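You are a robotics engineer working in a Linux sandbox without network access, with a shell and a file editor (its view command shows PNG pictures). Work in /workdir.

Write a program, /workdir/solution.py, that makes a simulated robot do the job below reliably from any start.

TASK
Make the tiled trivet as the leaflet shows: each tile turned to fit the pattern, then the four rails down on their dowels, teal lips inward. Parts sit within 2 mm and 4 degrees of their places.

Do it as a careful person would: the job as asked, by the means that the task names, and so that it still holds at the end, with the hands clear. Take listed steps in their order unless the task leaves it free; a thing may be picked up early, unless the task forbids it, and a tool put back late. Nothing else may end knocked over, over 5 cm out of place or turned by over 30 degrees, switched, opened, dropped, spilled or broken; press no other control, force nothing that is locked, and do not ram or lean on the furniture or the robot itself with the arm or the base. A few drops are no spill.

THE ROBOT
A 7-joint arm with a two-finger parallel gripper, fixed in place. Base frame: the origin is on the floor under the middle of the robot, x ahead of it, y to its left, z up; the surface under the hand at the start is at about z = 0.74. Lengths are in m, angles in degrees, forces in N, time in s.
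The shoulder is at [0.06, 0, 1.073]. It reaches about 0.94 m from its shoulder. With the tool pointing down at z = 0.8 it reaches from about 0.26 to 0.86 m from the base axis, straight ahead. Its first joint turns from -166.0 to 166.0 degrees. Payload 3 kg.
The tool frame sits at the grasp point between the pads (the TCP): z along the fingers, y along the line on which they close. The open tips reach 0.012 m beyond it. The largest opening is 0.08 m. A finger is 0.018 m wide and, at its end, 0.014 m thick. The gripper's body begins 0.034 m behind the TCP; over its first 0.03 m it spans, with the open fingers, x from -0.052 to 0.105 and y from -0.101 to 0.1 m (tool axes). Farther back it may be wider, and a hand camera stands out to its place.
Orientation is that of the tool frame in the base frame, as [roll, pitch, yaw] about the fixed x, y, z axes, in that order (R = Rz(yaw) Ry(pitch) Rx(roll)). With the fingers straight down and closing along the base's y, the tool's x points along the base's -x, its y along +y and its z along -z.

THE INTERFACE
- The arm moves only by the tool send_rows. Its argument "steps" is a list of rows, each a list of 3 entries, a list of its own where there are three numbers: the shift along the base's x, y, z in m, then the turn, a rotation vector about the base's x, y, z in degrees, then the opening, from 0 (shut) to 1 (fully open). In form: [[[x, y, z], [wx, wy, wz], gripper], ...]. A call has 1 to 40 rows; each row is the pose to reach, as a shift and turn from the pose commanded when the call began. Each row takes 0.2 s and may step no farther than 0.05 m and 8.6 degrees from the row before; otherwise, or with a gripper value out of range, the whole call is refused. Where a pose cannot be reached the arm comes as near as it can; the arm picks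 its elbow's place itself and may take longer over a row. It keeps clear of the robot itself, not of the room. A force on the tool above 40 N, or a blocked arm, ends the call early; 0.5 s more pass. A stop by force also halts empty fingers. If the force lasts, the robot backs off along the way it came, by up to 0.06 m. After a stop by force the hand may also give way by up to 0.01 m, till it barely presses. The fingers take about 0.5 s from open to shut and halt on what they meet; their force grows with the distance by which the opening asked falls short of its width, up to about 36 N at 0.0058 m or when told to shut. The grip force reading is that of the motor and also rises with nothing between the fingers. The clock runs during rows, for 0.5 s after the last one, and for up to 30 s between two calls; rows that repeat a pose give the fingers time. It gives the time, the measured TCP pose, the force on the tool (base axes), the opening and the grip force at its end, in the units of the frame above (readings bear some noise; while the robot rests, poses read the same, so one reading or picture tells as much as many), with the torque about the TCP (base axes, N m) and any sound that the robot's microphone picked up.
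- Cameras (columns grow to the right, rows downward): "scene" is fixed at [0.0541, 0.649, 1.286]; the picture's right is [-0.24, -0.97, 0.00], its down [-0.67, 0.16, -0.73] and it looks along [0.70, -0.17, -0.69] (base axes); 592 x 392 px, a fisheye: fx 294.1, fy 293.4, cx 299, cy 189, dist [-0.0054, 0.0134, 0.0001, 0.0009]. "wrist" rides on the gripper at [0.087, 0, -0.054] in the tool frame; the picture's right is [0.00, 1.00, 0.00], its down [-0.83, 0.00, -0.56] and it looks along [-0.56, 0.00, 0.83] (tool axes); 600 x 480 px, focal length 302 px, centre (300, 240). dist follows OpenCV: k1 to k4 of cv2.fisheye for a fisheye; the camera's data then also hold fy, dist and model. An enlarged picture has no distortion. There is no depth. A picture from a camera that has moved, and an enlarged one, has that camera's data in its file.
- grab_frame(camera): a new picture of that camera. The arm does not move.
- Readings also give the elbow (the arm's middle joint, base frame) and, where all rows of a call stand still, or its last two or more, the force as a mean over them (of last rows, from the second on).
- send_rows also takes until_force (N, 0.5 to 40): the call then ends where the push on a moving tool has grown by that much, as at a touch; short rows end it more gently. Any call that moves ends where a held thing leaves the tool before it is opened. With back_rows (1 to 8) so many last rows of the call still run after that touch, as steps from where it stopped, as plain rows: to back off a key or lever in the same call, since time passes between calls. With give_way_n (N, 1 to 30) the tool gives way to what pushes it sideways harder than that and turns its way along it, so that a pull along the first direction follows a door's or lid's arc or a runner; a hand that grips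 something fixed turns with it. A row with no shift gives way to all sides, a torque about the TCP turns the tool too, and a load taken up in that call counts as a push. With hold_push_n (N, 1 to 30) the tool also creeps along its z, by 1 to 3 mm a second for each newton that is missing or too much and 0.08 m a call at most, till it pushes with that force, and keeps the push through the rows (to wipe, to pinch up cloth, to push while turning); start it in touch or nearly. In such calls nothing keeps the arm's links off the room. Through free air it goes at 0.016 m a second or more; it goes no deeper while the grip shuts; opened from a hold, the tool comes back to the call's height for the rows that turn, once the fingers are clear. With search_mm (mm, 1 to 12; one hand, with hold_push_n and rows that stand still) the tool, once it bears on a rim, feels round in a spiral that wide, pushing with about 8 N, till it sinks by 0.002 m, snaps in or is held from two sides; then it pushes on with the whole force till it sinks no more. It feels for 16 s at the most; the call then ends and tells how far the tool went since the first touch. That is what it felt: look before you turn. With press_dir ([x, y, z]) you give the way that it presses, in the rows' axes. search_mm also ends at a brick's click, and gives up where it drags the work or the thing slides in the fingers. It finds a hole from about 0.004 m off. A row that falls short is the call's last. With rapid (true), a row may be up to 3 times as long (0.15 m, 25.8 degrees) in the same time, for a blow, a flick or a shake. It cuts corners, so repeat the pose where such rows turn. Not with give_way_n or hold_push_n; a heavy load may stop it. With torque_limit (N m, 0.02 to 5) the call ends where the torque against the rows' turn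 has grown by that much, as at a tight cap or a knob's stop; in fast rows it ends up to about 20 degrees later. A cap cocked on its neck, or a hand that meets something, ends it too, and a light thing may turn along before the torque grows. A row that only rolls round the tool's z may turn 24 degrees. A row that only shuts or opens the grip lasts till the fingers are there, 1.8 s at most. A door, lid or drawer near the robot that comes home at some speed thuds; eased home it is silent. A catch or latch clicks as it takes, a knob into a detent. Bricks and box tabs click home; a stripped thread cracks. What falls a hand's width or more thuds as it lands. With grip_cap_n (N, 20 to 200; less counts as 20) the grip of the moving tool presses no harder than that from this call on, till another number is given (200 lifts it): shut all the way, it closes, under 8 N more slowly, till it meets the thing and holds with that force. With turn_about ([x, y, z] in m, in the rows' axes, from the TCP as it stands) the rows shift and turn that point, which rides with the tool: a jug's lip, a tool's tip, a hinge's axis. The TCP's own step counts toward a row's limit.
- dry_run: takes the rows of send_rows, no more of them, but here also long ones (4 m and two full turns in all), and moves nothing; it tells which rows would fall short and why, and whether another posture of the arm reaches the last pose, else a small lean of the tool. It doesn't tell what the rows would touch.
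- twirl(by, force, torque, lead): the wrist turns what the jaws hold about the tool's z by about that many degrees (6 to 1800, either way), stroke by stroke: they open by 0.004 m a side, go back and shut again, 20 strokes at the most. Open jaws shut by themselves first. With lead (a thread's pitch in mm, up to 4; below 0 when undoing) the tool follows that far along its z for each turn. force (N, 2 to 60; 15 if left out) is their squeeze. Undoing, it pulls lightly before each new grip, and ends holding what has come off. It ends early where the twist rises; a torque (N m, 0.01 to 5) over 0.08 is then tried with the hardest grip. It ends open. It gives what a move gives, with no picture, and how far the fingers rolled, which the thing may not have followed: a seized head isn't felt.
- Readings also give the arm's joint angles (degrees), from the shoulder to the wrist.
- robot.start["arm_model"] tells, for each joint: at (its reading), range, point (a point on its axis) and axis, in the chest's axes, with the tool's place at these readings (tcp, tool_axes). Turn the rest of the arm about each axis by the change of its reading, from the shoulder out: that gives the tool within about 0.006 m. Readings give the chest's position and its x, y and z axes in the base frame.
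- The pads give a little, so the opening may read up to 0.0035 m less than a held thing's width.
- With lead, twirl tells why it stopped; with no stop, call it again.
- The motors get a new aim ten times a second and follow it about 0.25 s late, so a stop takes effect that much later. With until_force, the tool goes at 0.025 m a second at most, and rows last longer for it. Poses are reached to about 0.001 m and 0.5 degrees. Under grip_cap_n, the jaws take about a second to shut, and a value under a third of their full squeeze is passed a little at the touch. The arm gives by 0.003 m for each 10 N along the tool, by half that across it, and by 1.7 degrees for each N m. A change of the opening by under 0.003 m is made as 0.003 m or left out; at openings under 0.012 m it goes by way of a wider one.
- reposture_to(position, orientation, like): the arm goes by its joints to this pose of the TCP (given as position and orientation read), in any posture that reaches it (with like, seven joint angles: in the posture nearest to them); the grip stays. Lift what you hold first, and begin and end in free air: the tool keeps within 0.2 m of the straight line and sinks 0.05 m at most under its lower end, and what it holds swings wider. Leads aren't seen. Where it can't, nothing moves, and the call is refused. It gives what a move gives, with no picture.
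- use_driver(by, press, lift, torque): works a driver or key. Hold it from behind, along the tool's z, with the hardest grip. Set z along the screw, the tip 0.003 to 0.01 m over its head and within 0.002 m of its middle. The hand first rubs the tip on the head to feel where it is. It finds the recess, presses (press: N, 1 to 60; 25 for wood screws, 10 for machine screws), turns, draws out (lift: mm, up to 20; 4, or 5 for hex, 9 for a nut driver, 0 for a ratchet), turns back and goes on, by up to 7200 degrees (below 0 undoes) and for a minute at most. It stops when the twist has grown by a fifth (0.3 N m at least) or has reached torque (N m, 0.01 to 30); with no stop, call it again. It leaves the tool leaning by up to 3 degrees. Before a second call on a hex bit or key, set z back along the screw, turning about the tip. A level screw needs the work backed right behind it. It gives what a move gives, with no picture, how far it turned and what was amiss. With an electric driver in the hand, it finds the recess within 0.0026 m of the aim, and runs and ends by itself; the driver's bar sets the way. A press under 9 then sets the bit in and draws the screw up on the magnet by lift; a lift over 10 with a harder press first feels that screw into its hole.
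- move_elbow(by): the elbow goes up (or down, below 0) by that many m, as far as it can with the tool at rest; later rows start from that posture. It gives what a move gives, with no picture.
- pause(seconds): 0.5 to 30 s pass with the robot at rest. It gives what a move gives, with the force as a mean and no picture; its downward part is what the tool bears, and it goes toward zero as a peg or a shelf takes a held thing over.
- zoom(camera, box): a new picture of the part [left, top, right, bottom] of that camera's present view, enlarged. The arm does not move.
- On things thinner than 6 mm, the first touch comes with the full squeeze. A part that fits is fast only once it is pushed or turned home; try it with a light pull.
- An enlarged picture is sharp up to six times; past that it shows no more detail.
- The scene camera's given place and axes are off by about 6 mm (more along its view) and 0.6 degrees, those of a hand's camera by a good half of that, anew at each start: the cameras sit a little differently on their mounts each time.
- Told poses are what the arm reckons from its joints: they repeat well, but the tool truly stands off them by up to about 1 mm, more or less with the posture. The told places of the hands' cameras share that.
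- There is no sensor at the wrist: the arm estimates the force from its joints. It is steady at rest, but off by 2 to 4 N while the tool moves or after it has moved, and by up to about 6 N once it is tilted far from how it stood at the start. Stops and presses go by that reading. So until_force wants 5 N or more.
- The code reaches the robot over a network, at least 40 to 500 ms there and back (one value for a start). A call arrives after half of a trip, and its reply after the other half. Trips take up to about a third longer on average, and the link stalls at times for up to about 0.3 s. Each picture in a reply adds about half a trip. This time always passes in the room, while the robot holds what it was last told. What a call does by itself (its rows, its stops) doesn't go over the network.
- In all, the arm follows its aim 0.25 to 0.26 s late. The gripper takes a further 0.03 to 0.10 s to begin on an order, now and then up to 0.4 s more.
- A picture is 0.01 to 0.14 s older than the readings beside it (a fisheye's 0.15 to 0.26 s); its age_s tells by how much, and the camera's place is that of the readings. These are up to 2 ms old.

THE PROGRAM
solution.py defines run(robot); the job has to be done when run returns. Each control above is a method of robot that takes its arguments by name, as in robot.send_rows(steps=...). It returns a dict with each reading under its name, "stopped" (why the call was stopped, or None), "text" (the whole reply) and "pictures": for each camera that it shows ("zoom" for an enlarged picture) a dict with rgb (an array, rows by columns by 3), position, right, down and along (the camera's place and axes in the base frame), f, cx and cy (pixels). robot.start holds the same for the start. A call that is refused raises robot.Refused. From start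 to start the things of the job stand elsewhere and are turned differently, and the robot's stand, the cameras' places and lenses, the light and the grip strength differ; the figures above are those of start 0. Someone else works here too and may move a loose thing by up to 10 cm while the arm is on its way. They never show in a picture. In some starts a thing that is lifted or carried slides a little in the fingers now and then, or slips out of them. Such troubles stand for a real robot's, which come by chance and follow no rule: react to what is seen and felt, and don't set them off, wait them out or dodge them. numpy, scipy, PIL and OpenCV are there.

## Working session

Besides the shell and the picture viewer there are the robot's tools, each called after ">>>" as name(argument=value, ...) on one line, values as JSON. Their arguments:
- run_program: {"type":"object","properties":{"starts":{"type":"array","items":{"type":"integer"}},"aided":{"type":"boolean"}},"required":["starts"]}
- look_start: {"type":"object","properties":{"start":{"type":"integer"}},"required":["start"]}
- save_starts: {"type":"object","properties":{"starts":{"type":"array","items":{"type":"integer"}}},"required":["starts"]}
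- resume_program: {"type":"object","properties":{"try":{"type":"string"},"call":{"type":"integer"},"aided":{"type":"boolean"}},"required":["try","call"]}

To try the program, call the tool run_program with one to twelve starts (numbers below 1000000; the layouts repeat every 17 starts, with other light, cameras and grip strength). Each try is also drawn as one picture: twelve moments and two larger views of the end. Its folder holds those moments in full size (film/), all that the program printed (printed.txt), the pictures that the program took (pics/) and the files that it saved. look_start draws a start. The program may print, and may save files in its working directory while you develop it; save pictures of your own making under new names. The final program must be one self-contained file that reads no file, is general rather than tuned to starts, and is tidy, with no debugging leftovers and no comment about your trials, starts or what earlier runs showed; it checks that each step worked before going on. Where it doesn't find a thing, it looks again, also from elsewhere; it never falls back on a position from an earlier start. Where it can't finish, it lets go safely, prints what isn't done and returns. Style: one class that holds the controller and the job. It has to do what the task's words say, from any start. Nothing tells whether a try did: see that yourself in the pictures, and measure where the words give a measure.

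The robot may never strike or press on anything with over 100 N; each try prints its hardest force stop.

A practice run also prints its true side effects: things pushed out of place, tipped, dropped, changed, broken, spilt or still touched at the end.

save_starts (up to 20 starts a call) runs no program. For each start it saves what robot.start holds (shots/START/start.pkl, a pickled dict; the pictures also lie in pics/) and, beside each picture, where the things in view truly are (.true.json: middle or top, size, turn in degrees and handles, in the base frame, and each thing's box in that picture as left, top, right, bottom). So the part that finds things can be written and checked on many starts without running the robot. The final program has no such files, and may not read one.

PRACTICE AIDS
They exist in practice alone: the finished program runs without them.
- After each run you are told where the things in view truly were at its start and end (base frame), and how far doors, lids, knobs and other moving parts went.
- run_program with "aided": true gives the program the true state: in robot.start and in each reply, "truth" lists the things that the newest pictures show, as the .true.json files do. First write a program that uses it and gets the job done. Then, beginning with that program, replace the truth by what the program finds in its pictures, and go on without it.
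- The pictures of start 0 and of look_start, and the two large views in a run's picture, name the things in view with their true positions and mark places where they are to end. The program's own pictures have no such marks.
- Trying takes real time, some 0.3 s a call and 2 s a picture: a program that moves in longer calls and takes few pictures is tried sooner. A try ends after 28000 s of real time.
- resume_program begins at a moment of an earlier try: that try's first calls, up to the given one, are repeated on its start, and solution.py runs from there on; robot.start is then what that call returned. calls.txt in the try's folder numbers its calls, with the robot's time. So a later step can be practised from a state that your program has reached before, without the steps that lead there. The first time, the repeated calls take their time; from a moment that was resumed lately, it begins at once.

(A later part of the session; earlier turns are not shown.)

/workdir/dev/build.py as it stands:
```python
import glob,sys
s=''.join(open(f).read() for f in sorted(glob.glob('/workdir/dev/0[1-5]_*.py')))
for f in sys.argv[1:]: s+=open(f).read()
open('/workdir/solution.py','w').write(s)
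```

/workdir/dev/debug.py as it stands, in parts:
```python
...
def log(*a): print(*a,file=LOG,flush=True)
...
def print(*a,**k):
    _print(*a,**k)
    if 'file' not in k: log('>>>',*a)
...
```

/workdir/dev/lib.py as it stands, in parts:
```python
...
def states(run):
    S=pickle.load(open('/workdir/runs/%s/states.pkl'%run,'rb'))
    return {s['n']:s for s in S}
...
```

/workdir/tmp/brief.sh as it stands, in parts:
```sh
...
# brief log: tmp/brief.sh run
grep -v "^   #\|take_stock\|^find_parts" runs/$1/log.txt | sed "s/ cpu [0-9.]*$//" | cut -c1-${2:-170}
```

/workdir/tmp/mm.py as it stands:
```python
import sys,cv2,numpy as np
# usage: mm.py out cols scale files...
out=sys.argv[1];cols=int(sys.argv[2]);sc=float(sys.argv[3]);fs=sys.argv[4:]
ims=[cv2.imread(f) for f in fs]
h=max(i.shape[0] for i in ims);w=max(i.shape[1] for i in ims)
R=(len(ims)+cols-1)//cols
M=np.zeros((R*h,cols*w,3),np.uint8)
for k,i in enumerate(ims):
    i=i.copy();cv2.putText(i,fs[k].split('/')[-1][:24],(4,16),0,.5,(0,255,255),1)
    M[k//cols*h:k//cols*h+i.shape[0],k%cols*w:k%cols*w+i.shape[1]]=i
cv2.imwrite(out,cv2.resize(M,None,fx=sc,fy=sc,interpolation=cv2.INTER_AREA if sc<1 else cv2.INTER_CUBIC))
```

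```bash
cd /workdir && grep "FAULT\|>>>\|release at\|sits_well\|forced\|nudge\|^press" runs/018_start30/log.txt | sed "s/ cpu [0-9.]*$//" | cut -c1-150 | head -120
```

```text
FAULT 0 (2.5, 0, 0)
release at (3.0 0.0 4.8 | 0.1 0.1 0.26)
sits_well (np.False_, '(1.7 0.2 2.2 | -0.2 -4.6 0.12)')
nudge None
sits_well (np.True_, '(-0.5 -0.1 0.4 | -0.1 -0.3 0.02)')
sits_well (np.True_, '(-0.5 -0.1 0.4 | -0.1 -0.3 0.02)')
>>> yellow tile: in place
FAULT 1 (0, -2.5, 0)
release at (0.2 -2.4 5.7 | -0.3 -0.2 0.17)
sits_well (np.False_, '(-0.1 -1.8 2.3 | -4.2 -0.3 0.01)')
nudge None
sits_well (np.True_, '(0.2 0.2 0.6 | -0.0 -0.2 0.12)')
sits_well (np.True_, '(0.2 0.2 0.6 | -0.0 -0.2 0.12)')
>>> yellow tile: in place
FAULT 2 (0, 0, 5)
release at (0.3 0.4 5.5 | -0.0 0.0 5.02)
sits_well (np.False_, '(1.0 0.6 2.4 | -0.1 -4.1 0.48)')
nudge None
sits_well (np.False_, '(0.9 -0.4 2.5 | -0.1 -4.0 -0.26)')
nudge None
sits_well (np.True_, '(-0.6 -0.2 0.7 | -0.1 0.2 -0.01)')
sits_well (np.True_, '(-0.6 -0.2 0.7 | -0.1 0.2 -0.01)')
>>> green tile: in place
FAULT 3 (2, 2, 0)
release at (2.2 1.9 5.8 | 0.0 0.1 0.22)
sits_well (np.False_, '(0.6 0.8 2.6 | 4.3 -0.3 -1.07)')
nudge None
sits_well (np.True_, '(0.0 -0.6 0.8 | 0.3 -0.3 -0.26)')
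sits_well (np.True_, '(0.0 -0.6 0.8 | 0.3 -0.3 -0.26)')
>>> green tile: in place
FAULT 4 (4, 0, 0)
>>> green tile: the green tile slipped out of the fingers
FAULT 4 None
release at (0.0 -0.2 2.5 | -0.2 0.0 0.14)
sits_well (np.True_, '(0.6 -0.2 0.6 | -0.1 -0.3 -0.05)')
sits_well (np.True_, '(0.6 -0.2 0.6 | -0.1 -0.3 -0.05)')
>>> green tile: in place
FAULT 5 (0, 6, 0)
forced release 0.0022268077499454364
release at (-1.1 5.4 7.7 | 0.2 0.2 -0.11)
>>> green tile: the arm didn't get through (it fell short)
sits_well (np.False_, '(0.2 6.9 4.7 | 12.8 -0.5 -0.24)')
FAULT 5 None
release at (-0.1 0.0 5.9 | -0.1 0.1 -0.09)
sits_well (np.True_, '(0.6 0.6 0.1 | -0.2 -0.0 -0.28)')
sits_well (np.True_, '(0.6 0.6 0.1 | -0.2 -0.0 -0.28)')
>>> green tile: in place
FAULT 6 drop
>>> green tile: the green tile slipped out of the fingers
FAULT 6 None
release at (0.4 0.1 3.2 | -0.2 0.0 0.05)
sits_well (np.True_, '(0.4 -0.1 0.7 | 0.1 -0.5 0.58)')
sits_well (np.True_, '(0.4 -0.1 0.7 | 0.1 -0.5 0.58)')
>>> green tile: in place
FAULT 7 (-2, 0, 3)
release at (-1.6 -0.3 6.0 | -0.1 0.2 2.87)
sits_well (np.False_, '(-1.7 -0.6 2.6 | 0.1 3.6 1.51)')
nudge None
sits_well (np.True_, '(1.0 0.3 0.8 | 0.1 -0.5 -0.04)')
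sits_well (np.True_, '(1.0 0.3 0.8 | 0.1 -0.5 -0.04)')
>>> green tile: in place
FAULT 8 (2.5, 0, 0)
release at (2.2 -0.3 5.6 | 0.0 0.1 0.18)
sits_well (np.True_, '(0.5 0.5 -0.2 | 0.1 0.1 0.02)')
sits_well (np.True_, '(0.5 0.5 -0.2 | 0.1 0.1 0.02)')
>>> blue tile: in place
FAULT 9 (0, 2.5, 0)
release at (-0.4 2.6 6.2 | 0.2 -0.3 0.15)
sits_well (np.True_, '(-0.7 -0.1 -0.0 | -0.1 0.1 0.04)')
sits_well (np.True_, '(-0.7 -0.1 -0.0 | -0.1 0.1 0.04)')
>>> blue tile: in place
FAULT 10 (-2.5, -2.5, 0)
release at (-2.3 -2.3 6.0 | 0.1 -0.3 -0.29)
sits_well (np.False_, '(-2.1 -2.5 3.5 | 0.1 -0.0 -0.55)')
nudge None
sits_well (np.True_, '(-0.1 -0.0 0.2 | 0.1 -0.1 0.23)')
sits_well (np.True_, '(-0.1 -0.0 0.2 | 0.1 -0.1 0.23)')
>>> blue tile: in place
FAULT 11 (-7, 0, 0)
forced release 0.0026203343198083484
release at (-5.2 0.1 8.6 | -0.0 0.2 -0.02)
>>> blue tile: the arm didn't get through (it fell short)
sits_well (np.False_, '(-4.8 -0.1 4.4 | -0.1 12.5 -0.03)')
FAULT 11 None
release at (-0.4 0.3 5.7 | -0.0 0.0 0.09)
sits_well (np.True_, '(-0.6 0.3 0.5 | -0.1 -0.1 -0.08)')
sits_well (np.True_, '(-0.6 0.3 0.5 | -0.1 -0.1 -0.08)')
>>> blue tile: in place
FAULT 12 (3, 0, 0)
forced release 0.002932957246222667
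forced release 0.010432957246222618
release at (2.4 -1.1 12.9 | 0.1 0.1 0.03)
press None
sits_well (np.True_, '(0.1 -0.2 -0.4 | -0.3 0.4 -0.08)')
sits_well (np.True_, '(0.1 -0.2 -0.4 | -0.3 0.4 -0.08)')
>>> short rail: in place
FAULT 13 (0, -3, 0)
forced release 0.002731680150116711
forced release 0.010231680150116662
release at (0.8 -3.7 12.7 | 0.2 0.0 0.04)
press None
>>> short rail: it is not to be seen in its place
>>> short rail: none is to be seen
>>> short rail: none is to be seen
>>> short rail: none is to be seen
>>> short rail: none is to be seen
>>> short rail: none is to be seen
>>> short rail: none is to be seen
>>> short rail: none is to be seen
>>> short rail: none is to be seen
>>> short rail: none is to be seen
>>> Stopped: a short rail could not be put in its place. Not in place: short rail, long rail, long rail
```

View /workdir/runs/018_start30/film.png

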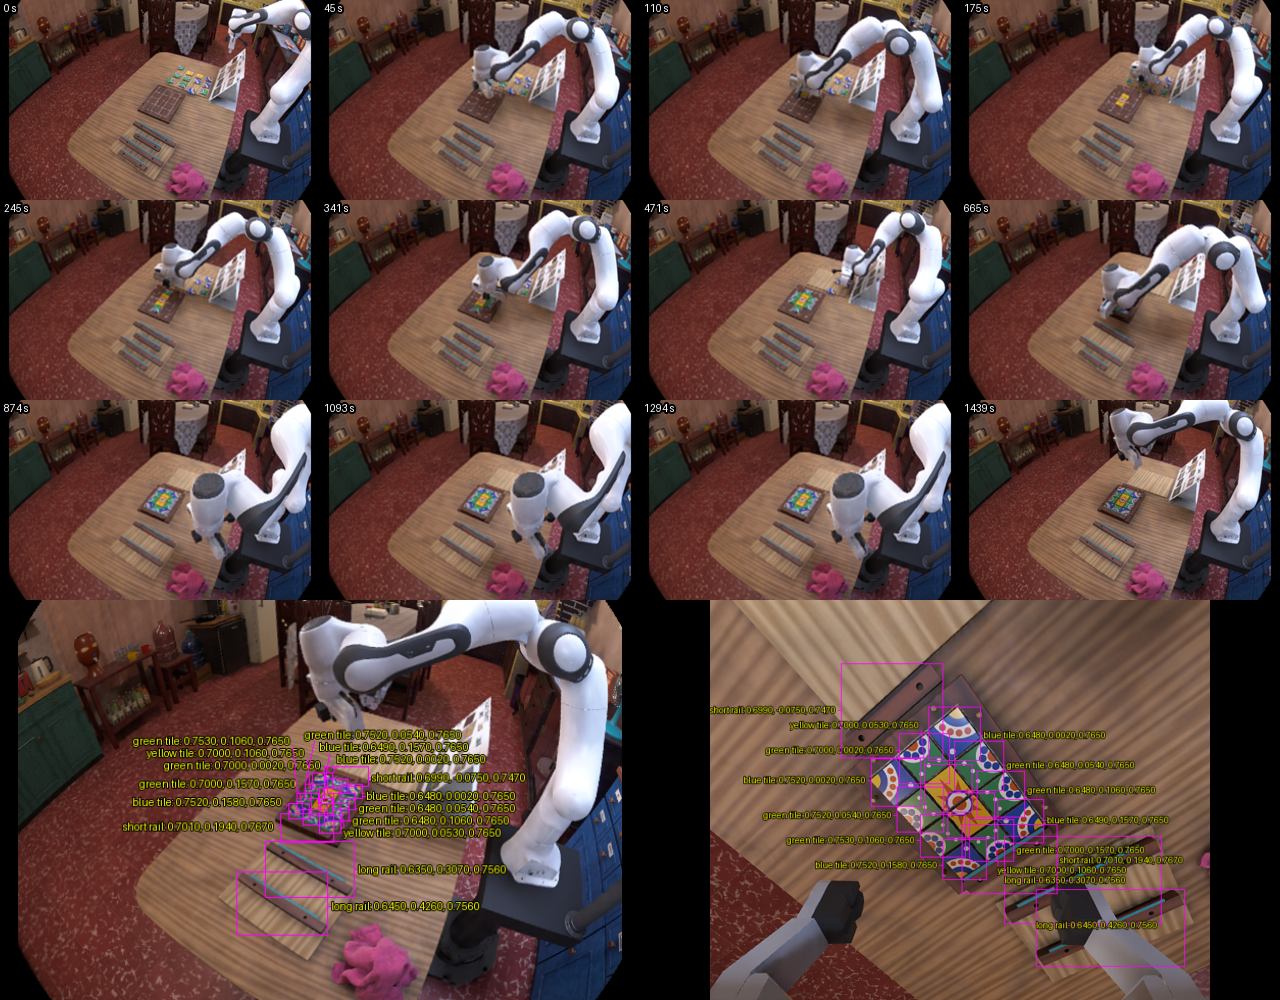

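```bash
cd /workdir && grep -B7 "it fell short" runs/018_start30/log.txt | cut -c1-260; echo; grep -B4 -A1 "held thing left" runs/01[2-8]*/log.txt | cut -c1-250
```

```text
   #148 t320 send_rows n2 d[-0.4  0.1 -4. ] w[0.2 0.  0.2] g0.00  -> [648.5 100.3 787.6] q[ -30   44   40  113  -45   40 -142] F[-1.2, -2.0, 14.6] w0.0467  
   #149 t322 send_rows n2 d[-0.7 -0.2 -3.7] w[ 0.4  0.1 -0.2] g0.00  -> [648.9 100.8 785.8] q[ -30   45   40  113  -45   40 -142] F[-0.8, -1.8, 19.5] w0.0467  
   #150 t323 send_rows n3 d[-1.1 -0.7 -2.4] w[ 0.3  0.1 -0.2] g0.00 {'until_force': 7} -> [648.9 100.7 785.6] q[ -30   45   39  113  -45   39 -141] F[1.8, -0.6, 23.8] w0.0467  
forced release 0.0022268077499454364
release at (-1.1 5.4 7.7 | 0.2 0.2 -0.11)
   #151 t325 send_rows n1 d[0. 0. 0.] w[0 0 0] g0.68  -> [648.7 100.8 786. ] q[ -30   44   40  113  -45   39 -141] F[-0.3, -0.8, -0.8] w0.0548  
   #152 t327 send_rows n3 d[-1.  -0.7 35.6] w[0.2 0.2 0.1] g0.68  -> [644.6  97.9 809.4] q[ -33   42   42  114  -42   41 -144] F[-0.1, 0.2, 1.0] w0.0548  
>>> green tile: the arm didn't get through (it fell short)
--
   #275 t602 send_rows n2 d[-1.1 -0.5 -4. ] w[-0.2  0.   0. ] g0.00  -> [730.  158.3 787.4] q[19 46 -6 95  7 37 10] F[-2.3, 0.5, 13.2] w0.0467  
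   #276 t604 send_rows n2 d[-1.2 -0.6 -3.9] w[0.1 0.5 0. ] g0.00  -> [730.3 157.9 787. ] q[19 46 -6 94  7 37  9] F[0.6, 0.7, 18.2] w0.0467  
   #277 t605 send_rows n3 d[-1.5 -0.2 -3.5] w[-0.2  0.4  0. ] g0.00 {'until_force': 7} -> [730.6 157.8 786.1] q[19 46 -6 94  7 38 10] F[2.8, -0.3, 22.5] w0.0467  
forced release 0.0026203343198083484
release at (-5.2 0.1 8.6 | -0.0 0.2 -0.02)
   #278 t608 send_rows n1 d[0. 0. 0.] w[0 0 0] g0.68  -> [730.4 157.7 786.5] q[19 46 -6 94  7 38 10] F[1.3, -1.7, 0.3] w0.0548  
   #279 t609 send_rows n3 d[-1.7 -0.1 35.2] w[ 0.  -0.2  0. ] g0.68  -> [723.3 156.  806.9] q[19 43 -7 96  6 40 10] F[0.1, 0.1, -1.1] w0.0548  
>>> blue tile: the arm didn't get through (it fell short)

runs/013_start13/log.txt-   #92 t172 send_rows n3 d[  0.1  -1.4 -26.1] w[-0.  -0.1 -0.1] g0.70  -> [700.2   2.  791.7] q[ -3  39   2 106   4  35 -94] F[-1.3, 3.1, 0.0] w0.0549  
runs/013_start13/log.txt-   #93 t174 send_rows n7 d[ -0.1   0.8 -11.5] w[ 0.  -0.  -0.1] g0.70 {'until_force': 7} -> [699.9   2.2 781.3] q[ -3  41   2 105   4  34 -94] F[0.9, 2.0, -0.8] w0.0549  
runs/013_start13/log.txt-   #94 t176 send_rows n1 d[0. 0. 0.] w[0 0 0] g0.00  -> [699.9   2.2 781.3] q[ -3  41   2 105   4  34 -94] F[1.1, 2.0, -0.7] w0.0468  
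runs/013_start13/log.txt-take ('(700.0 3.4 773.3 | -0.0 3.9 -90.61)', 'grip', '(0.6 -0.1 8.1 | 179.9 -0.0 0.11)') cpu 1.2
runs/013_start13/log.txt:   #95 t177 send_rows n5 d[-0.1  0.7 18.9] w[-3.9  0.   0.5] g0.00  -> [699.9   3.5 800.3] q[  1  38   0 106   0  36 -90] F[0.6, 1.6, -1.4] w0.0000 stopped in row 5: the held thing left the tool; the commanded pose is now the
runs/013_start13/log.txt->>> green tile: the green tile slipped out of the fingers
--
runs/015_start13/log.txt-   #92 t172 send_rows n3 d[  0.8   0.  -26.4] w[-0.1  0.1 -0.3] g0.70  -> [ 726.4 -204.8  779. ] q[ -15   49   -2   90    2   41 -106] F[-0.4, 2.2, 0.1] w0.0549  
runs/015_start13/log.txt-   #93 t174 send_rows n8 d[  0.2  -0.1 -12. ] w[-0.   0.1  0.1] g0.70 {'until_force': 7} -> [ 726.8 -204.9  767.2] q[ -15   50   -2   89    2   41 -106] F[0.0, 3.6, -0.1] w0.0549  
runs/015_start13/log.txt-   #94 t176 send_rows n1 d[0. 0. 0.] w[0 0 0] g0.00  -> [ 726.8 -204.9  767.2] q[ -15   50   -2   89    2   41 -106] F[0.0, 3.4, -0.4] w0.0468  
runs/015_start13/log.txt-take ('(726.8 -205.0 759.7 | 0.0 0.0 -92.27)', 'grip', '(-0.1 0.0 7.5 | -179.8 0.1 -0.13)') cpu 0.8
runs/015_start13/log.txt:   #95 t178 send_rows n15 d[-79.1 259.4  32.5] w[ -0.   -0.1 -87.8] g0.00  -> [675.9 -38.2 799.8] q[  9  36 -12 112  13  33 -43] F[-1.0, 1.2, 0.2] w0.0000 stopped in row 10: the held thing left the tool; the commanded pose is
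runs/015_start13/log.txt->>> green tile: the green tile slipped out of the fingers
--
runs/016_start1/log.txt-   #33 t108 send_rows n3 d[  1.2  -2.1 -27.4] w[-0.1  0.3 -0. ] g0.70  -> [ 704.3 -417.4  779.5] q[-22  65 -17  62  19  56  25] F[-1.2, -0.3, 0.1] w0.0561  
runs/016_start1/log.txt-   #34 t110 send_rows n8 d[ -0.1   0.1 -12.1] w[ 0.1 -0.  -0. ] g0.70 {'until_force': 7} -> [ 703.9 -417.4  766.6] q[-22  66 -17  61  19  55  25] F[-1.0, 0.7, 2.0] w0.0561  
runs/016_start1/log.txt-   #35 t112 send_rows n1 d[0. 0. 0.] w[0 0 0] g0.00  -> [ 704.  -417.4  766.7] q[-22  66 -17  61  19  55  25] F[-0.8, 0.7, 2.1] w0.0469  
runs/016_start1/log.txt-take ('(704.0 -417.2 760.1 | 0.0 0.0 114.13)', 'grip', '(-0.1 0.1 6.6 | -179.9 0.2 0.07)') cpu 1.3
runs/016_start1/log.txt:   #36 t114 send_rows n13 d[ -4.8 370.7  32.2] w[ -0.1   0.  -24.2] g0.00  -> [ 700.4 -111.5  800. ] q[ 10  42 -22 103  23  39  62] F[0.0, -1.7, 0.5] w0.0000 stopped in row 11: the held thing left the tool; the commanded pose 
runs/016_start1/log.txt->>> yellow tile: the yellow tile slipped out of the fingers
--
runs/018_start30/log.txt-   #117 t255 send_rows n7 d[  0.1   0.  -11.8] w[-0.2 -0.1 -0.1] g0.70 {'until_force': 7} -> [ 726.5 -205.4  767.8] q[-36  54  22  88 -26  44 -90] F[0.4, -1.2, 1.3] w0.0560  
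runs/018_start30/log.txt-   #118 t257 send_rows n1 d[0. 0. 0.] w[0 0 0] g0.00  -> [ 726.5 -205.5  767.8] q[-36  54  22  88 -26  44 -90] F[0.1, -1.7, 0.4] w0.0467  
runs/018_start30/log.txt-take ('(726.6 -205.8 760.3 | 0.0 0.0 -92.35)', 'grip', '(-0.3 -0.1 7.5 | 179.9 -0.1 -0.25)') cpu 0.9
runs/018_start30/log.txt-FAULT 4 (4, 0, 0)
runs/018_start30/log.txt:   #119 t258 send_rows n15 d[-81.9 259.6  32.2] w[  0.    0.  -87.9] g0.00  -> [ 715.7 -173.8  800.4] q[-34  46  22  95 -23  43 -78] F[-0.4, 0.4, 0.0] w0.0000 stopped in row 4: the held thing left the tool; the commanded pose
runs/018_start30/log.txt->>> green tile: the green tile slipped out of the fingers
```

```bash
cd /workdir
python dev/build.py dev/debug.py; cat > tmp/check.py <<'E'
# usage: python tmp/check.py RUNPREFIX : one line per try from the log
import sys,glob,re
for d in sorted(glob.glob('/workdir/runs/%s_start*'%sys.argv[1])):
    L=open(d+'/log.txt').read().split('\n')
    msgs=[l[4:] for l in L if l.startswith('>>>') and 'in place' not in l or 'Stopped' in l]
    rooms=[list(map(int,re.findall(r'-?\d+',l))) for l in L if 'ROOM' in l] or [[99,99]]
    rel=[list(map(float,re.findall(r'-?[\d.]+',l))) for l in L if l.startswith('release at')]
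    rel=[r for r in rel if abs(r[2])<12 and abs(r[0])<9 and abs(r[1])<9] or [[0]*6]
    print(d.split('/')[-1],'nudges',sum(l.startswith('nudge') for l in L),'joints',sum(l.startswith('go_by') for l in L),'aside',sum(l.startswith('free_spot') for l in L),'room',min(r[0] for r in rooms),min(r[1] for r in rooms),'maxoff %.1f'%max(max(abs(r[0]),abs(r[1])) for r in rel),'TB' if any('Traceback' in l for l in L) else '',list(dict.fromkeys(msgs)))
E
```

```text
(no output)
```

>>> run_program(starts=[53,55,60,65,56,63])

```text
start 53: the program ran to its end; ended at 622 s after 317 calls; force stops 0; side effects: none; picture: runs/019_start53/film.png
truly, at the start (base frame, m): blue tile middle [0.493, -0.383, 0.754], turned 2.0 degrees; green tile middle [0.649, -0.305, 0.754], turned 0.0 degrees; green tile middle [0.649, -0.227, 0.754], turned 177.0 degrees; blue tile middle [0.571, -0.227, 0.754], turned 179.0 degrees; green tile middle [0.78, -0.367, 0.75], turned -3.0 degrees; yellow tile middle [0.571, -0.383, 0.754], turned -2.0 degrees; yellow tile middle [0.686, -0.417, 0.754], turned 137.0 degrees; green tile middle [0.727, -0.305, 0.754], turned -2.0 degrees; blue tile middle [0.571, -0.305, 0.754], turned 93.0 degrees; green tile middle [0.49, -0.185, 0.753], turned -140.0 degrees; green tile middle [0.724, -0.212, 0.754], turned -173.0 degrees; blue tile middle [0.489, -0.266, 0.754], turned 120.0 degrees; long rail middle [0.666, 0.176, 0.756], turned -171.0 degrees; long rail middle [0.646, 0.294, 0.756], turned -171.0 degrees; short rail middle [0.656, 0.235, 0.756], turned -171.0 degrees; short rail middle [0.636, 0.353, 0.756], turned -171.0 degrees
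truly, at the end (base frame, m): blue tile middle [0.752, 0.058, 0.765], turned -180.0 degrees; green tile middle [0.7, 0.058, 0.765], turned 180.0 degrees; green tile middle [0.648, -0.046, 0.765], turned -90.0 degrees; blue tile middle [0.648, -0.098, 0.765], turned 0.0 degrees; green tile middle [0.752, 0.006, 0.765], turned 90.0 degrees; yellow tile middle [0.7, -0.046, 0.765], turned 0.0 degrees; yellow tile middle [0.7, 0.006, 0.765], turned 180.0 degrees; green tile middle [0.7, -0.098, 0.765], turned 0.0 degrees; blue tile middle [0.648, 0.058, 0.765], turned -90.0 degrees; green tile middle [0.752, -0.046, 0.765], turned 89.0 degrees; green tile middle [0.648, 0.006, 0.765], turned -91.0 degrees; blue tile middle [0.752, -0.098, 0.765], turned 90.0 degrees; long rail middle [0.612, -0.02, 0.767], turned -90.0 degrees; long rail middle [0.789, -0.02, 0.767], turned 90.0 degrees; short rail middle [0.7, 0.095, 0.767], turned 180.0 degrees; short rail middle [0.7, -0.135, 0.767], turned 0.0 degrees
yellow tile: in place
yellow tile: in place
green tile: in place
green tile: in place
green tile: in place
green tile: in place
green tile: in place
green tile: in place
blue tile: in place
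blue tile: in place
blue tile: in place
blue tile: in place
short rail: in place
short rail: in place
long rail: in place
long rail: in place
The trivet is made.

start 55: the program ran to its end; ended at 502 s after 257 calls; force stops 0; side effects: none; picture: runs/019_start55/film.png
truly, at the start (base frame, m): blue tile middle [0.61, 0.154, 0.753], turned 119.0 degrees; green tile middle [0.639, 0.349, 0.754], turned 45.0 degrees; green tile middle [0.592, 0.405, 0.754], turned -88.0 degrees; blue tile middle [0.529, 0.349, 0.754], turned -136.0 degrees; green tile middle [0.748, 0.525, 0.745], turned -97.0 degrees; yellow tile middle [0.639, 0.239, 0.754], turned 43.0 degrees; yellow tile middle [0.734, 0.269, 0.752], turned 3.0 degrees; green tile middle [0.72, 0.405, 0.754], turned -151.0 degrees; blue tile middle [0.584, 0.294, 0.754], turned 138.0 degrees; green tile middle [0.474, 0.294, 0.754], turned 133.0 degrees; green tile middle [0.639, 0.46, 0.754], turned -132.0 degrees; blue tile middle [0.529, 0.239, 0.754], turned -133.0 degrees; long rail middle [0.274, 0.697, 0.756], turned -137.0 degrees; long rail middle [0.192, 0.785, 0.756], turned -137.0 degrees; short rail middle [0.233, 0.741, 0.756], turned -137.0 degrees; short rail middle [0.152, 0.829, 0.756], turned -137.0 degrees
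truly, at the end (base frame, m): green tile middle [0.418, 0.643, 0.765], turned -135.0 degrees; green tile middle [0.455, 0.532, 0.765], turned -45.0 degrees; blue tile middle [0.492, 0.495, 0.765], turned 45.0 degrees; green tile middle [0.492, 0.642, 0.765], turned 135.0 degrees; yellow tile middle [0.492, 0.569, 0.765], turned 45.0 degrees; yellow tile middle [0.455, 0.605, 0.765], turned -135.0 degrees; green tile middle [0.529, 0.532, 0.765], turned 45.0 degrees; blue tile middle [0.382, 0.606, 0.765], turned -45.0 degrees; green tile middle [0.529, 0.605, 0.765], turned 135.0 degrees; green tile middle [0.418, 0.568, 0.765], turned -45.0 degrees; blue tile middle [0.566, 0.569, 0.765], turned 135.0 degrees; long rail middle [0.274, 0.697, 0.756], turned -137.0 degrees; long rail middle [0.192, 0.785, 0.756], turned -137.0 degrees; short rail middle [0.233, 0.741, 0.756], turned -137.0 degrees; short rail middle [0.152, 0.829, 0.756], turned -137.0 degrees; trivet base middle [0.474, 0.587, 0.756], turned 135.0 degrees
yellow tile: in place
yellow tile: in place
green tile: in place
green tile: in place
green tile: in place
green tile: in place
green tile: in place
green tile: in place
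blue tile: in place
blue tile: in place
blue tile: in place
blue tile: a blue tile lies too awkwardly to be gripped
blue tile: none can be gripped
blue tile: none can be gripped
blue tile: none can be gripped
blue tile: none can be gripped
blue tile: none can be gripped
blue tile: none can be gripped
blue tile: a blue tile lies too awkwardly to be gripped
blue tile: a blue tile lies too awkwardly to be gripped
blue tile: none can be gripped
Stopped: a blue tile could not be put in its place. Not in place: blue tile, short rail, short rail, long rail, long rail

start 60: the program ran to its end; ended at 1218 s after 429 calls; force stops 0; side effects: none; picture: runs/019_start60/film.png
truly, at the start (base frame, m): blue tile middle [0.705, 0.074, 0.754], turned -44.0 degrees; green tile middle [0.73, 0.247, 0.754], turned -136.0 degrees; green tile middle [0.69, 0.298, 0.754], turned -138.0 degrees; blue tile middle [0.635, 0.243, 0.754], turned -136.0 degrees; green tile middle [0.907, 0.214, 0.751], turned 95.0 degrees; yellow tile middle [0.775, 0.116, 0.754], turned -62.0 degrees; yellow tile middle [0.8, 0.188, 0.754], turned 133.0 degrees; green tile middle [0.8, 0.298, 0.754], turned 43.0 degrees; blue tile middle [0.69, 0.188, 0.754], turned 138.0 degrees; green tile middle [0.58, 0.188, 0.754], turned 133.0 degrees; green tile middle [0.745, 0.354, 0.754], turned -132.0 degrees; blue tile middle [0.635, 0.133, 0.754], turned -133.0 degrees; long rail middle [0.41, 0.581, 0.756], turned -133.0 degrees; long rail middle [0.321, 0.662, 0.756], turned -133.0 degrees; short rail middle [0.408, 0.665, 0.756], turned 46.0 degrees; short rail middle [0.277, 0.702, 0.756], turned -133.0 degrees
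truly, at the end (base frame, m): blue tile middle [0.561, 0.572, 0.765], turned -135.0 degrees; green tile middle [0.525, 0.536, 0.765], turned -135.0 degrees; green tile middle [0.635, 0.426, 0.765], turned 46.0 degrees; blue tile middle [0.598, 0.389, 0.765], turned 44.0 degrees; green tile middle [0.598, 0.536, 0.765], turned 136.0 degrees; yellow tile middle [0.598, 0.462, 0.765], turned 45.0 degrees; yellow tile middle [0.562, 0.499, 0.765], turned -135.0 degrees; green tile middle [0.635, 0.5, 0.765], turned 135.0 degrees; blue tile middle [0.488, 0.499, 0.765], turned -45.0 degrees; green tile middle [0.524, 0.463, 0.765], turned -45.0 degrees; green tile middle [0.562, 0.426, 0.765], turned -45.0 degrees; blue tile middle [0.672, 0.463, 0.765], turned 135.0 degrees; long rail middle [0.41, 0.581, 0.756], turned -133.0 degrees; long rail middle [0.321, 0.662, 0.756], turned -133.0 degrees; short rail middle [0.499, 0.562, 0.767], turned -135.0 degrees; short rail middle [0.439, 0.576, 0.777], turned 148.0 degrees
yellow tile: in place
yellow tile: in place
green tile: in place
green tile: in place
green tile: in place
green tile: the green tile slipped out of the fingers
green tile: in place
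green tile: the green tile slipped out of the fingers
green tile: in place
green tile: in place
blue tile: in place
blue tile: a blue tile is no longer where it was
blue tile: the blue tile slipped out of the fingers
blue tile: in place
blue tile: in place
blue tile: in place
short rail: in place
short rail: the short rail slipped out of the fingers
short rail: none is to be seen
short rail: none is to be seen
short rail: none is to be seen
short rail: none is to be seen
short rail: none is to be seen
short rail: none is to be seen
short rail: none is to be seen
short rail: none is to be seen
short rail: none is to be seen
Stopped: a short rail could not be put in its place. Not in place: short rail, long rail, long rail

start 65: the program ran to its end; ended at 648 s after 312 calls; force stops 0; side effects: none; picture: runs/019_start65/film.png
truly, at the start (base frame, m): blue tile middle [0.725, 0.045, 0.752], turned -114.0 degrees; green tile middle [0.745, 0.243, 0.754], turned 45.0 degrees; green tile middle [0.672, 0.312, 0.754], turned -62.0 degrees; blue tile middle [0.635, 0.243, 0.754], turned -136.0 degrees; green tile middle [0.894, 0.244, 0.754], turned -139.0 degrees; yellow tile middle [0.745, 0.133, 0.754], turned 43.0 degrees; yellow tile middle [0.808, 0.175, 0.754], turned -125.0 degrees; green tile middle [0.8, 0.298, 0.754], turned 43.0 degrees; blue tile middle [0.69, 0.188, 0.754], turned 138.0 degrees; green tile middle [0.58, 0.188, 0.754], turned 133.0 degrees; green tile middle [0.745, 0.354, 0.754], turned -132.0 degrees; blue tile middle [0.635, 0.133, 0.754], turned -133.0 degrees; long rail middle [0.369, 0.577, 0.756], turned -141.0 degrees; long rail middle [0.293, 0.67, 0.756], turned -141.0 degrees; short rail middle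 [0.331, 0.623, 0.756], turned -141.0 degrees; short rail middle [0.255, 0.716, 0.756], turned -141.0 degrees
truly, at the end (base frame, m): blue tile middle [0.562, 0.573, 0.765], turned -135.0 degrees; green tile middle [0.525, 0.536, 0.765], turned -135.0 degrees; green tile middle [0.561, 0.426, 0.765], turned -45.0 degrees; blue tile middle [0.488, 0.499, 0.765], turned -45.0 degrees; green tile middle [0.599, 0.536, 0.765], turned 135.0 degrees; yellow tile middle [0.598, 0.463, 0.765], turned 45.0 degrees; yellow tile middle [0.562, 0.499, 0.765], turned -135.0 degrees; green tile middle [0.636, 0.499, 0.765], turned 135.0 degrees; blue tile middle [0.598, 0.389, 0.765], turned 45.0 degrees; green tile middle [0.525, 0.463, 0.765], turned -45.0 degrees; green tile middle [0.635, 0.426, 0.765], turned 45.0 degrees; blue tile middle [0.672, 0.462, 0.765], turned 134.0 degrees; long rail middle [0.643, 0.543, 0.767], turned 135.0 degrees; long rail middle [0.517, 0.418, 0.767], turned -45.0 degrees; short rail middle [0.661, 0.4, 0.767], turned 45.0 degrees; short rail middle [0.499, 0.562, 0.767], turned -135.0 degrees
yellow tile: in place
yellow tile: in place
green tile: in place
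green tile: in place
green tile: in place
green tile: in place
green tile: in place
green tile: in place
blue tile: in place
blue tile: in place
blue tile: in place
blue tile: in place
short rail: in place
short rail: in place
long rail: in place
long rail: in place
The trivet is made.

start 56: the program ran to its end; ended at 607 s after 297 calls; force stops 0; side effects: none; picture: runs/019_start56/film.png
truly, at the start (base frame, m): blue tile middle [0.493, -0.357, 0.754], turned -1.0 degrees; green tile middle [0.653, -0.287, 0.754], turned -3.0 degrees; green tile middle [0.65, -0.187, 0.754], turned -132.0 degrees; blue tile middle [0.579, -0.205, 0.754], turned 177.0 degrees; yellow tile middle [0.571, -0.361, 0.754], turned -5.0 degrees; yellow tile middle [0.649, -0.365, 0.754], turned 85.0 degrees; green tile middle [0.731, -0.291, 0.754], turned -5.0 degrees; blue tile middle [0.575, -0.283, 0.754], turned 90.0 degrees; green tile middle [0.501, -0.202, 0.754], turned 85.0 degrees; green tile middle [0.735, -0.213, 0.754], turned 180.0 degrees; blue tile middle [0.497, -0.28, 0.754], turned 179.0 degrees; long rail middle [0.597, 0.224, 0.756], turned 6.0 degrees; long rail middle [0.621, 0.355, 0.756], turned 177.0 degrees; short rail middle [0.617, 0.295, 0.756], turned 177.0 degrees; short rail middle [0.624, 0.415, 0.756], turned 177.0 degrees; trivet base middle [0.7, 0.03, 0.756], turned 90.0 degrees
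truly, at the end (base frame, m): blue tile middle [0.752, 0.108, 0.765], turned 180.0 degrees; green tile middle [0.7, -0.048, 0.765], turned 1.0 degrees; green tile middle [0.648, 0.056, 0.765], turned -90.0 degrees; blue tile middle [0.648, 0.108, 0.765], turned -90.0 degrees; green tile middle [0.752, 0.056, 0.765], turned 90.0 degrees; yellow tile middle [0.7, 0.004, 0.765], turned 0.0 degrees; yellow tile middle [0.7, 0.056, 0.765], turned 180.0 degrees; green tile middle [0.648, 0.004, 0.765], turned -91.0 degrees; blue tile middle [0.648, -0.048, 0.765], turned 0.0 degrees; green tile middle [0.752, 0.004, 0.765], turned 90.0 degrees; green tile middle [0.7, 0.108, 0.765], turned 180.0 degrees; blue tile middle [0.752, -0.048, 0.765], turned 90.0 degrees; long rail middle [0.788, 0.03, 0.767], turned 90.0 degrees; long rail middle [0.612, 0.03, 0.767], turned -90.0 degrees; short rail middle [0.7, 0.145, 0.767], turned -180.0 degrees; short rail middle [0.7, -0.084, 0.767], turned 0.0 degrees
yellow tile: in place
yellow tile: in place
green tile: in place
green tile: in place
green tile: the green tile slipped out of the fingers
green tile: in place
green tile: in place
green tile: in place
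green tile: in place
blue tile: in place
blue tile: in place
blue tile: in place
blue tile: in place
short rail: in place
short rail: in place
long rail: in place
long rail: in place
The trivet is made.

start 63: the program ran to its end; ended at 698 s after 322 calls; force stops 0; side effects: none; picture: runs/019_start63/film.png
truly, at the start (base frame, m): blue tile middle [0.495, -0.461, 0.754], turned -68.0 degrees; green tile middle [0.649, -0.355, 0.754], turned 0.0 degrees; green tile middle [0.649, -0.277, 0.754], turned 177.0 degrees; blue tile middle [0.571, -0.277, 0.754], turned 179.0 degrees; green tile middle [0.783, -0.436, 0.75], turned 65.0 degrees; yellow tile middle [0.571, -0.433, 0.754], turned -2.0 degrees; yellow tile middle [0.649, -0.433, 0.754], turned 88.0 degrees; green tile middle [0.727, -0.355, 0.754], turned -2.0 degrees; blue tile middle [0.571, -0.355, 0.754], turned 93.0 degrees; green tile middle [0.493, -0.277, 0.754], turned 88.0 degrees; green tile middle [0.727, -0.277, 0.754], turned -177.0 degrees; blue tile middle [0.493, -0.355, 0.754], turned -178.0 degrees; long rail middle [0.64, 0.133, 0.756], turned 173.0 degrees; long rail middle [0.654, 0.253, 0.756], turned 173.0 degrees; short rail middle [0.647, 0.193, 0.756], turned 173.0 degrees; short rail middle [0.634, 0.319, 0.756], turned 158.0 degrees
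truly, at the end (base frame, m): blue tile middle [0.752, 0.007, 0.765], turned 180.0 degrees; green tile middle [0.7, 0.008, 0.765], turned -180.0 degrees; green tile middle [0.7, -0.148, 0.765], turned 0.0 degrees; blue tile middle [0.648, -0.148, 0.765], turned 0.0 degrees; green tile middle [0.752, -0.044, 0.765], turned 90.0 degrees; yellow tile middle [0.7, -0.044, 0.765], turned 180.0 degrees; yellow tile middle [0.7, -0.096, 0.765], turned 0.0 degrees; green tile middle [0.752, -0.097, 0.765], turned 90.0 degrees; blue tile middle [0.648, 0.008, 0.765], turned -90.0 degrees; green tile middle [0.648, -0.044, 0.765], turned -90.0 degrees; green tile middle [0.648, -0.096, 0.765], turned -90.0 degrees; blue tile middle [0.751, -0.149, 0.765], turned 90.0 degrees; long rail middle [0.612, -0.07, 0.767], turned -90.0 degrees; long rail middle [0.789, -0.071, 0.767], turned 90.0 degrees; short rail middle [0.7, 0.044, 0.767], turned 180.0 degrees; short rail middle [0.7, -0.185, 0.767], turned 0.0 degrees
yellow tile: in place
yellow tile: in place
green tile: in place
green tile: the green tile slipped out of the fingers
green tile: in place
green tile: in place
green tile: in place
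green tile: in place
green tile: in place
blue tile: in place
blue tile: in place
blue tile: in place
blue tile: in place
short rail: in place
short rail: the short rail slipped out of the fingers
short rail: in place
long rail: in place
long rail: in place
The trivet is made.
```

```bash
cd /workdir
python tmp/check.py 019; grep -B3 -A12 "short rail slipped" runs/019_start60/log.txt | cut -c1-220; python - <<'E'
exec(open('/workdir/dev/lib.py').read())
S=states('019_start60');print(list(S)[-75:-45])
E
```

```text
019_start53 nudges 0 joints 4 aside 0 room 12 7 maxoff 0.8  ['The trivet is made.']
019_start55 nudges 0 joints 2 aside 2 room 13 24 maxoff 0.7  ['blue tile: a blue tile lies too awkwardly to be gripped', 'blue tile: none can be gripped', 'Stopped: a blue tile could not be put in its place. Not in place: blue tile, short rail, short rail, long rail, long rail']
019_start56 nudges 0 joints 1 aside 0 room 99 99 maxoff 0.9  ['green tile: the green tile slipped out of the fingers', 'The trivet is made.']
019_start60 nudges 0 joints 6 aside 0 room 21 156 maxoff 0.9  ['green tile: the green tile slipped out of the fingers', 'blue tile: a blue tile is no longer where it was', 'blue tile: the blue tile slipped out of the fingers', 'short rail: the short rail slipped out of the fingers', 'short rail: none is to be seen', 'Stopped: a short rail could not be put in its place. Not in place: short rail, long rail, long rail']
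019_start63 nudges 0 joints 3 aside 0 room 79 19 maxoff 0.9  ['green tile: the green tile slipped out of the fingers', 'short rail: the short rail slipped out of the fingers', 'The trivet is made.']
019_start65 nudges 0 joints 5 aside 0 room 23 191 maxoff 0.6  ['The trivet is made.']
   #283 t557 send_rows n1 d[0. 0. 0.] w[0 0 0] g0.00  -> [278.6 701.8 771.2] q[  48   64   34   74  -39   54 -137] F[1.6, -2.2, -1.6] w0.0299  
take ('(276.0 703.8 763.4 | 0.0 0.0 -132.41)', 'grip', '(-0.3 3.2 7.8 | -180.0 0.0 -179.99)') cpu 1.6
   #284 t561 send_rows n25 d[ 335.2 -265.1   33. ] w[  -0.     0.  -160.7] g0.00  -> [463.5 555.8 804.4] q[ 36  47  21  93 -21  44 -70] F[1.4, -2.3, -0.8] w0.0000 stopped in row 15: the held thing left the tool; the comm
>>> short rail: the short rail slipped out of the fingers
   #285 t562 send_rows n1 d[0. 0. 0.] w[0 0 0] g1.00  -> [463.5 555.4 804.1] q[ 36  47  21  93 -21  44 -70] F[0.2, -3.2, -1.8] w0.0794  
   #286 t564 send_rows n7 d[ 22.5 -16.5 165. ] w[-10.2 -11.7   8.2] g0.00  -> [486.1 539.6 970.2] q[ 39  32  19  91 -28  63 -74] F[-1.5, -4.5, 1.1] w0.0000  
   #287 grab_frame
   boardfit score 0.96 support 0.86 n 89 doubt 0.36
measure_board (True, '(581.2 479.2 760.4 | 0.0 0.0 135.04)') cpu 0.0
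take_stock (2, 1) cpu 2.7
   #288 t570 send_rows n14 d[-6.3 38.7 -0.4] w[ 0.   0.1 89.9] g0.00  -> [480.3 577.8 969.4] q[  20   35   40   98  -31   42 -161] F[-2.7, -0.9, -0.8] w0.0000  
   #289 grab_frame
   boardfit score 0.90 support 0.81 n 141 doubt 0.42
measure_board (True, '(581.3 480.6 760.8 | 0.0 0.0 135.13)') cpu 0.0
take_stock (2, 2) cpu 3.0
   #290 t575 send_rows n5 d[120.9 -79.1   0.2] w[ -0.1   0.1 -11.2] g0.00  -> [600.9 498.  969. ] q[  13   37   36   92  -29   44 -163] F[-0.2, -1.9, -2.0] w0.0000  
[264, 266, 278, 280, 287, 289, 291, 293, 295, 297, 299, 301, 303, 305, 307, 309, 311, 313, 315, 317, 319, 321, 323, 325, 327, 329, 331, 333, 335, 337]
```

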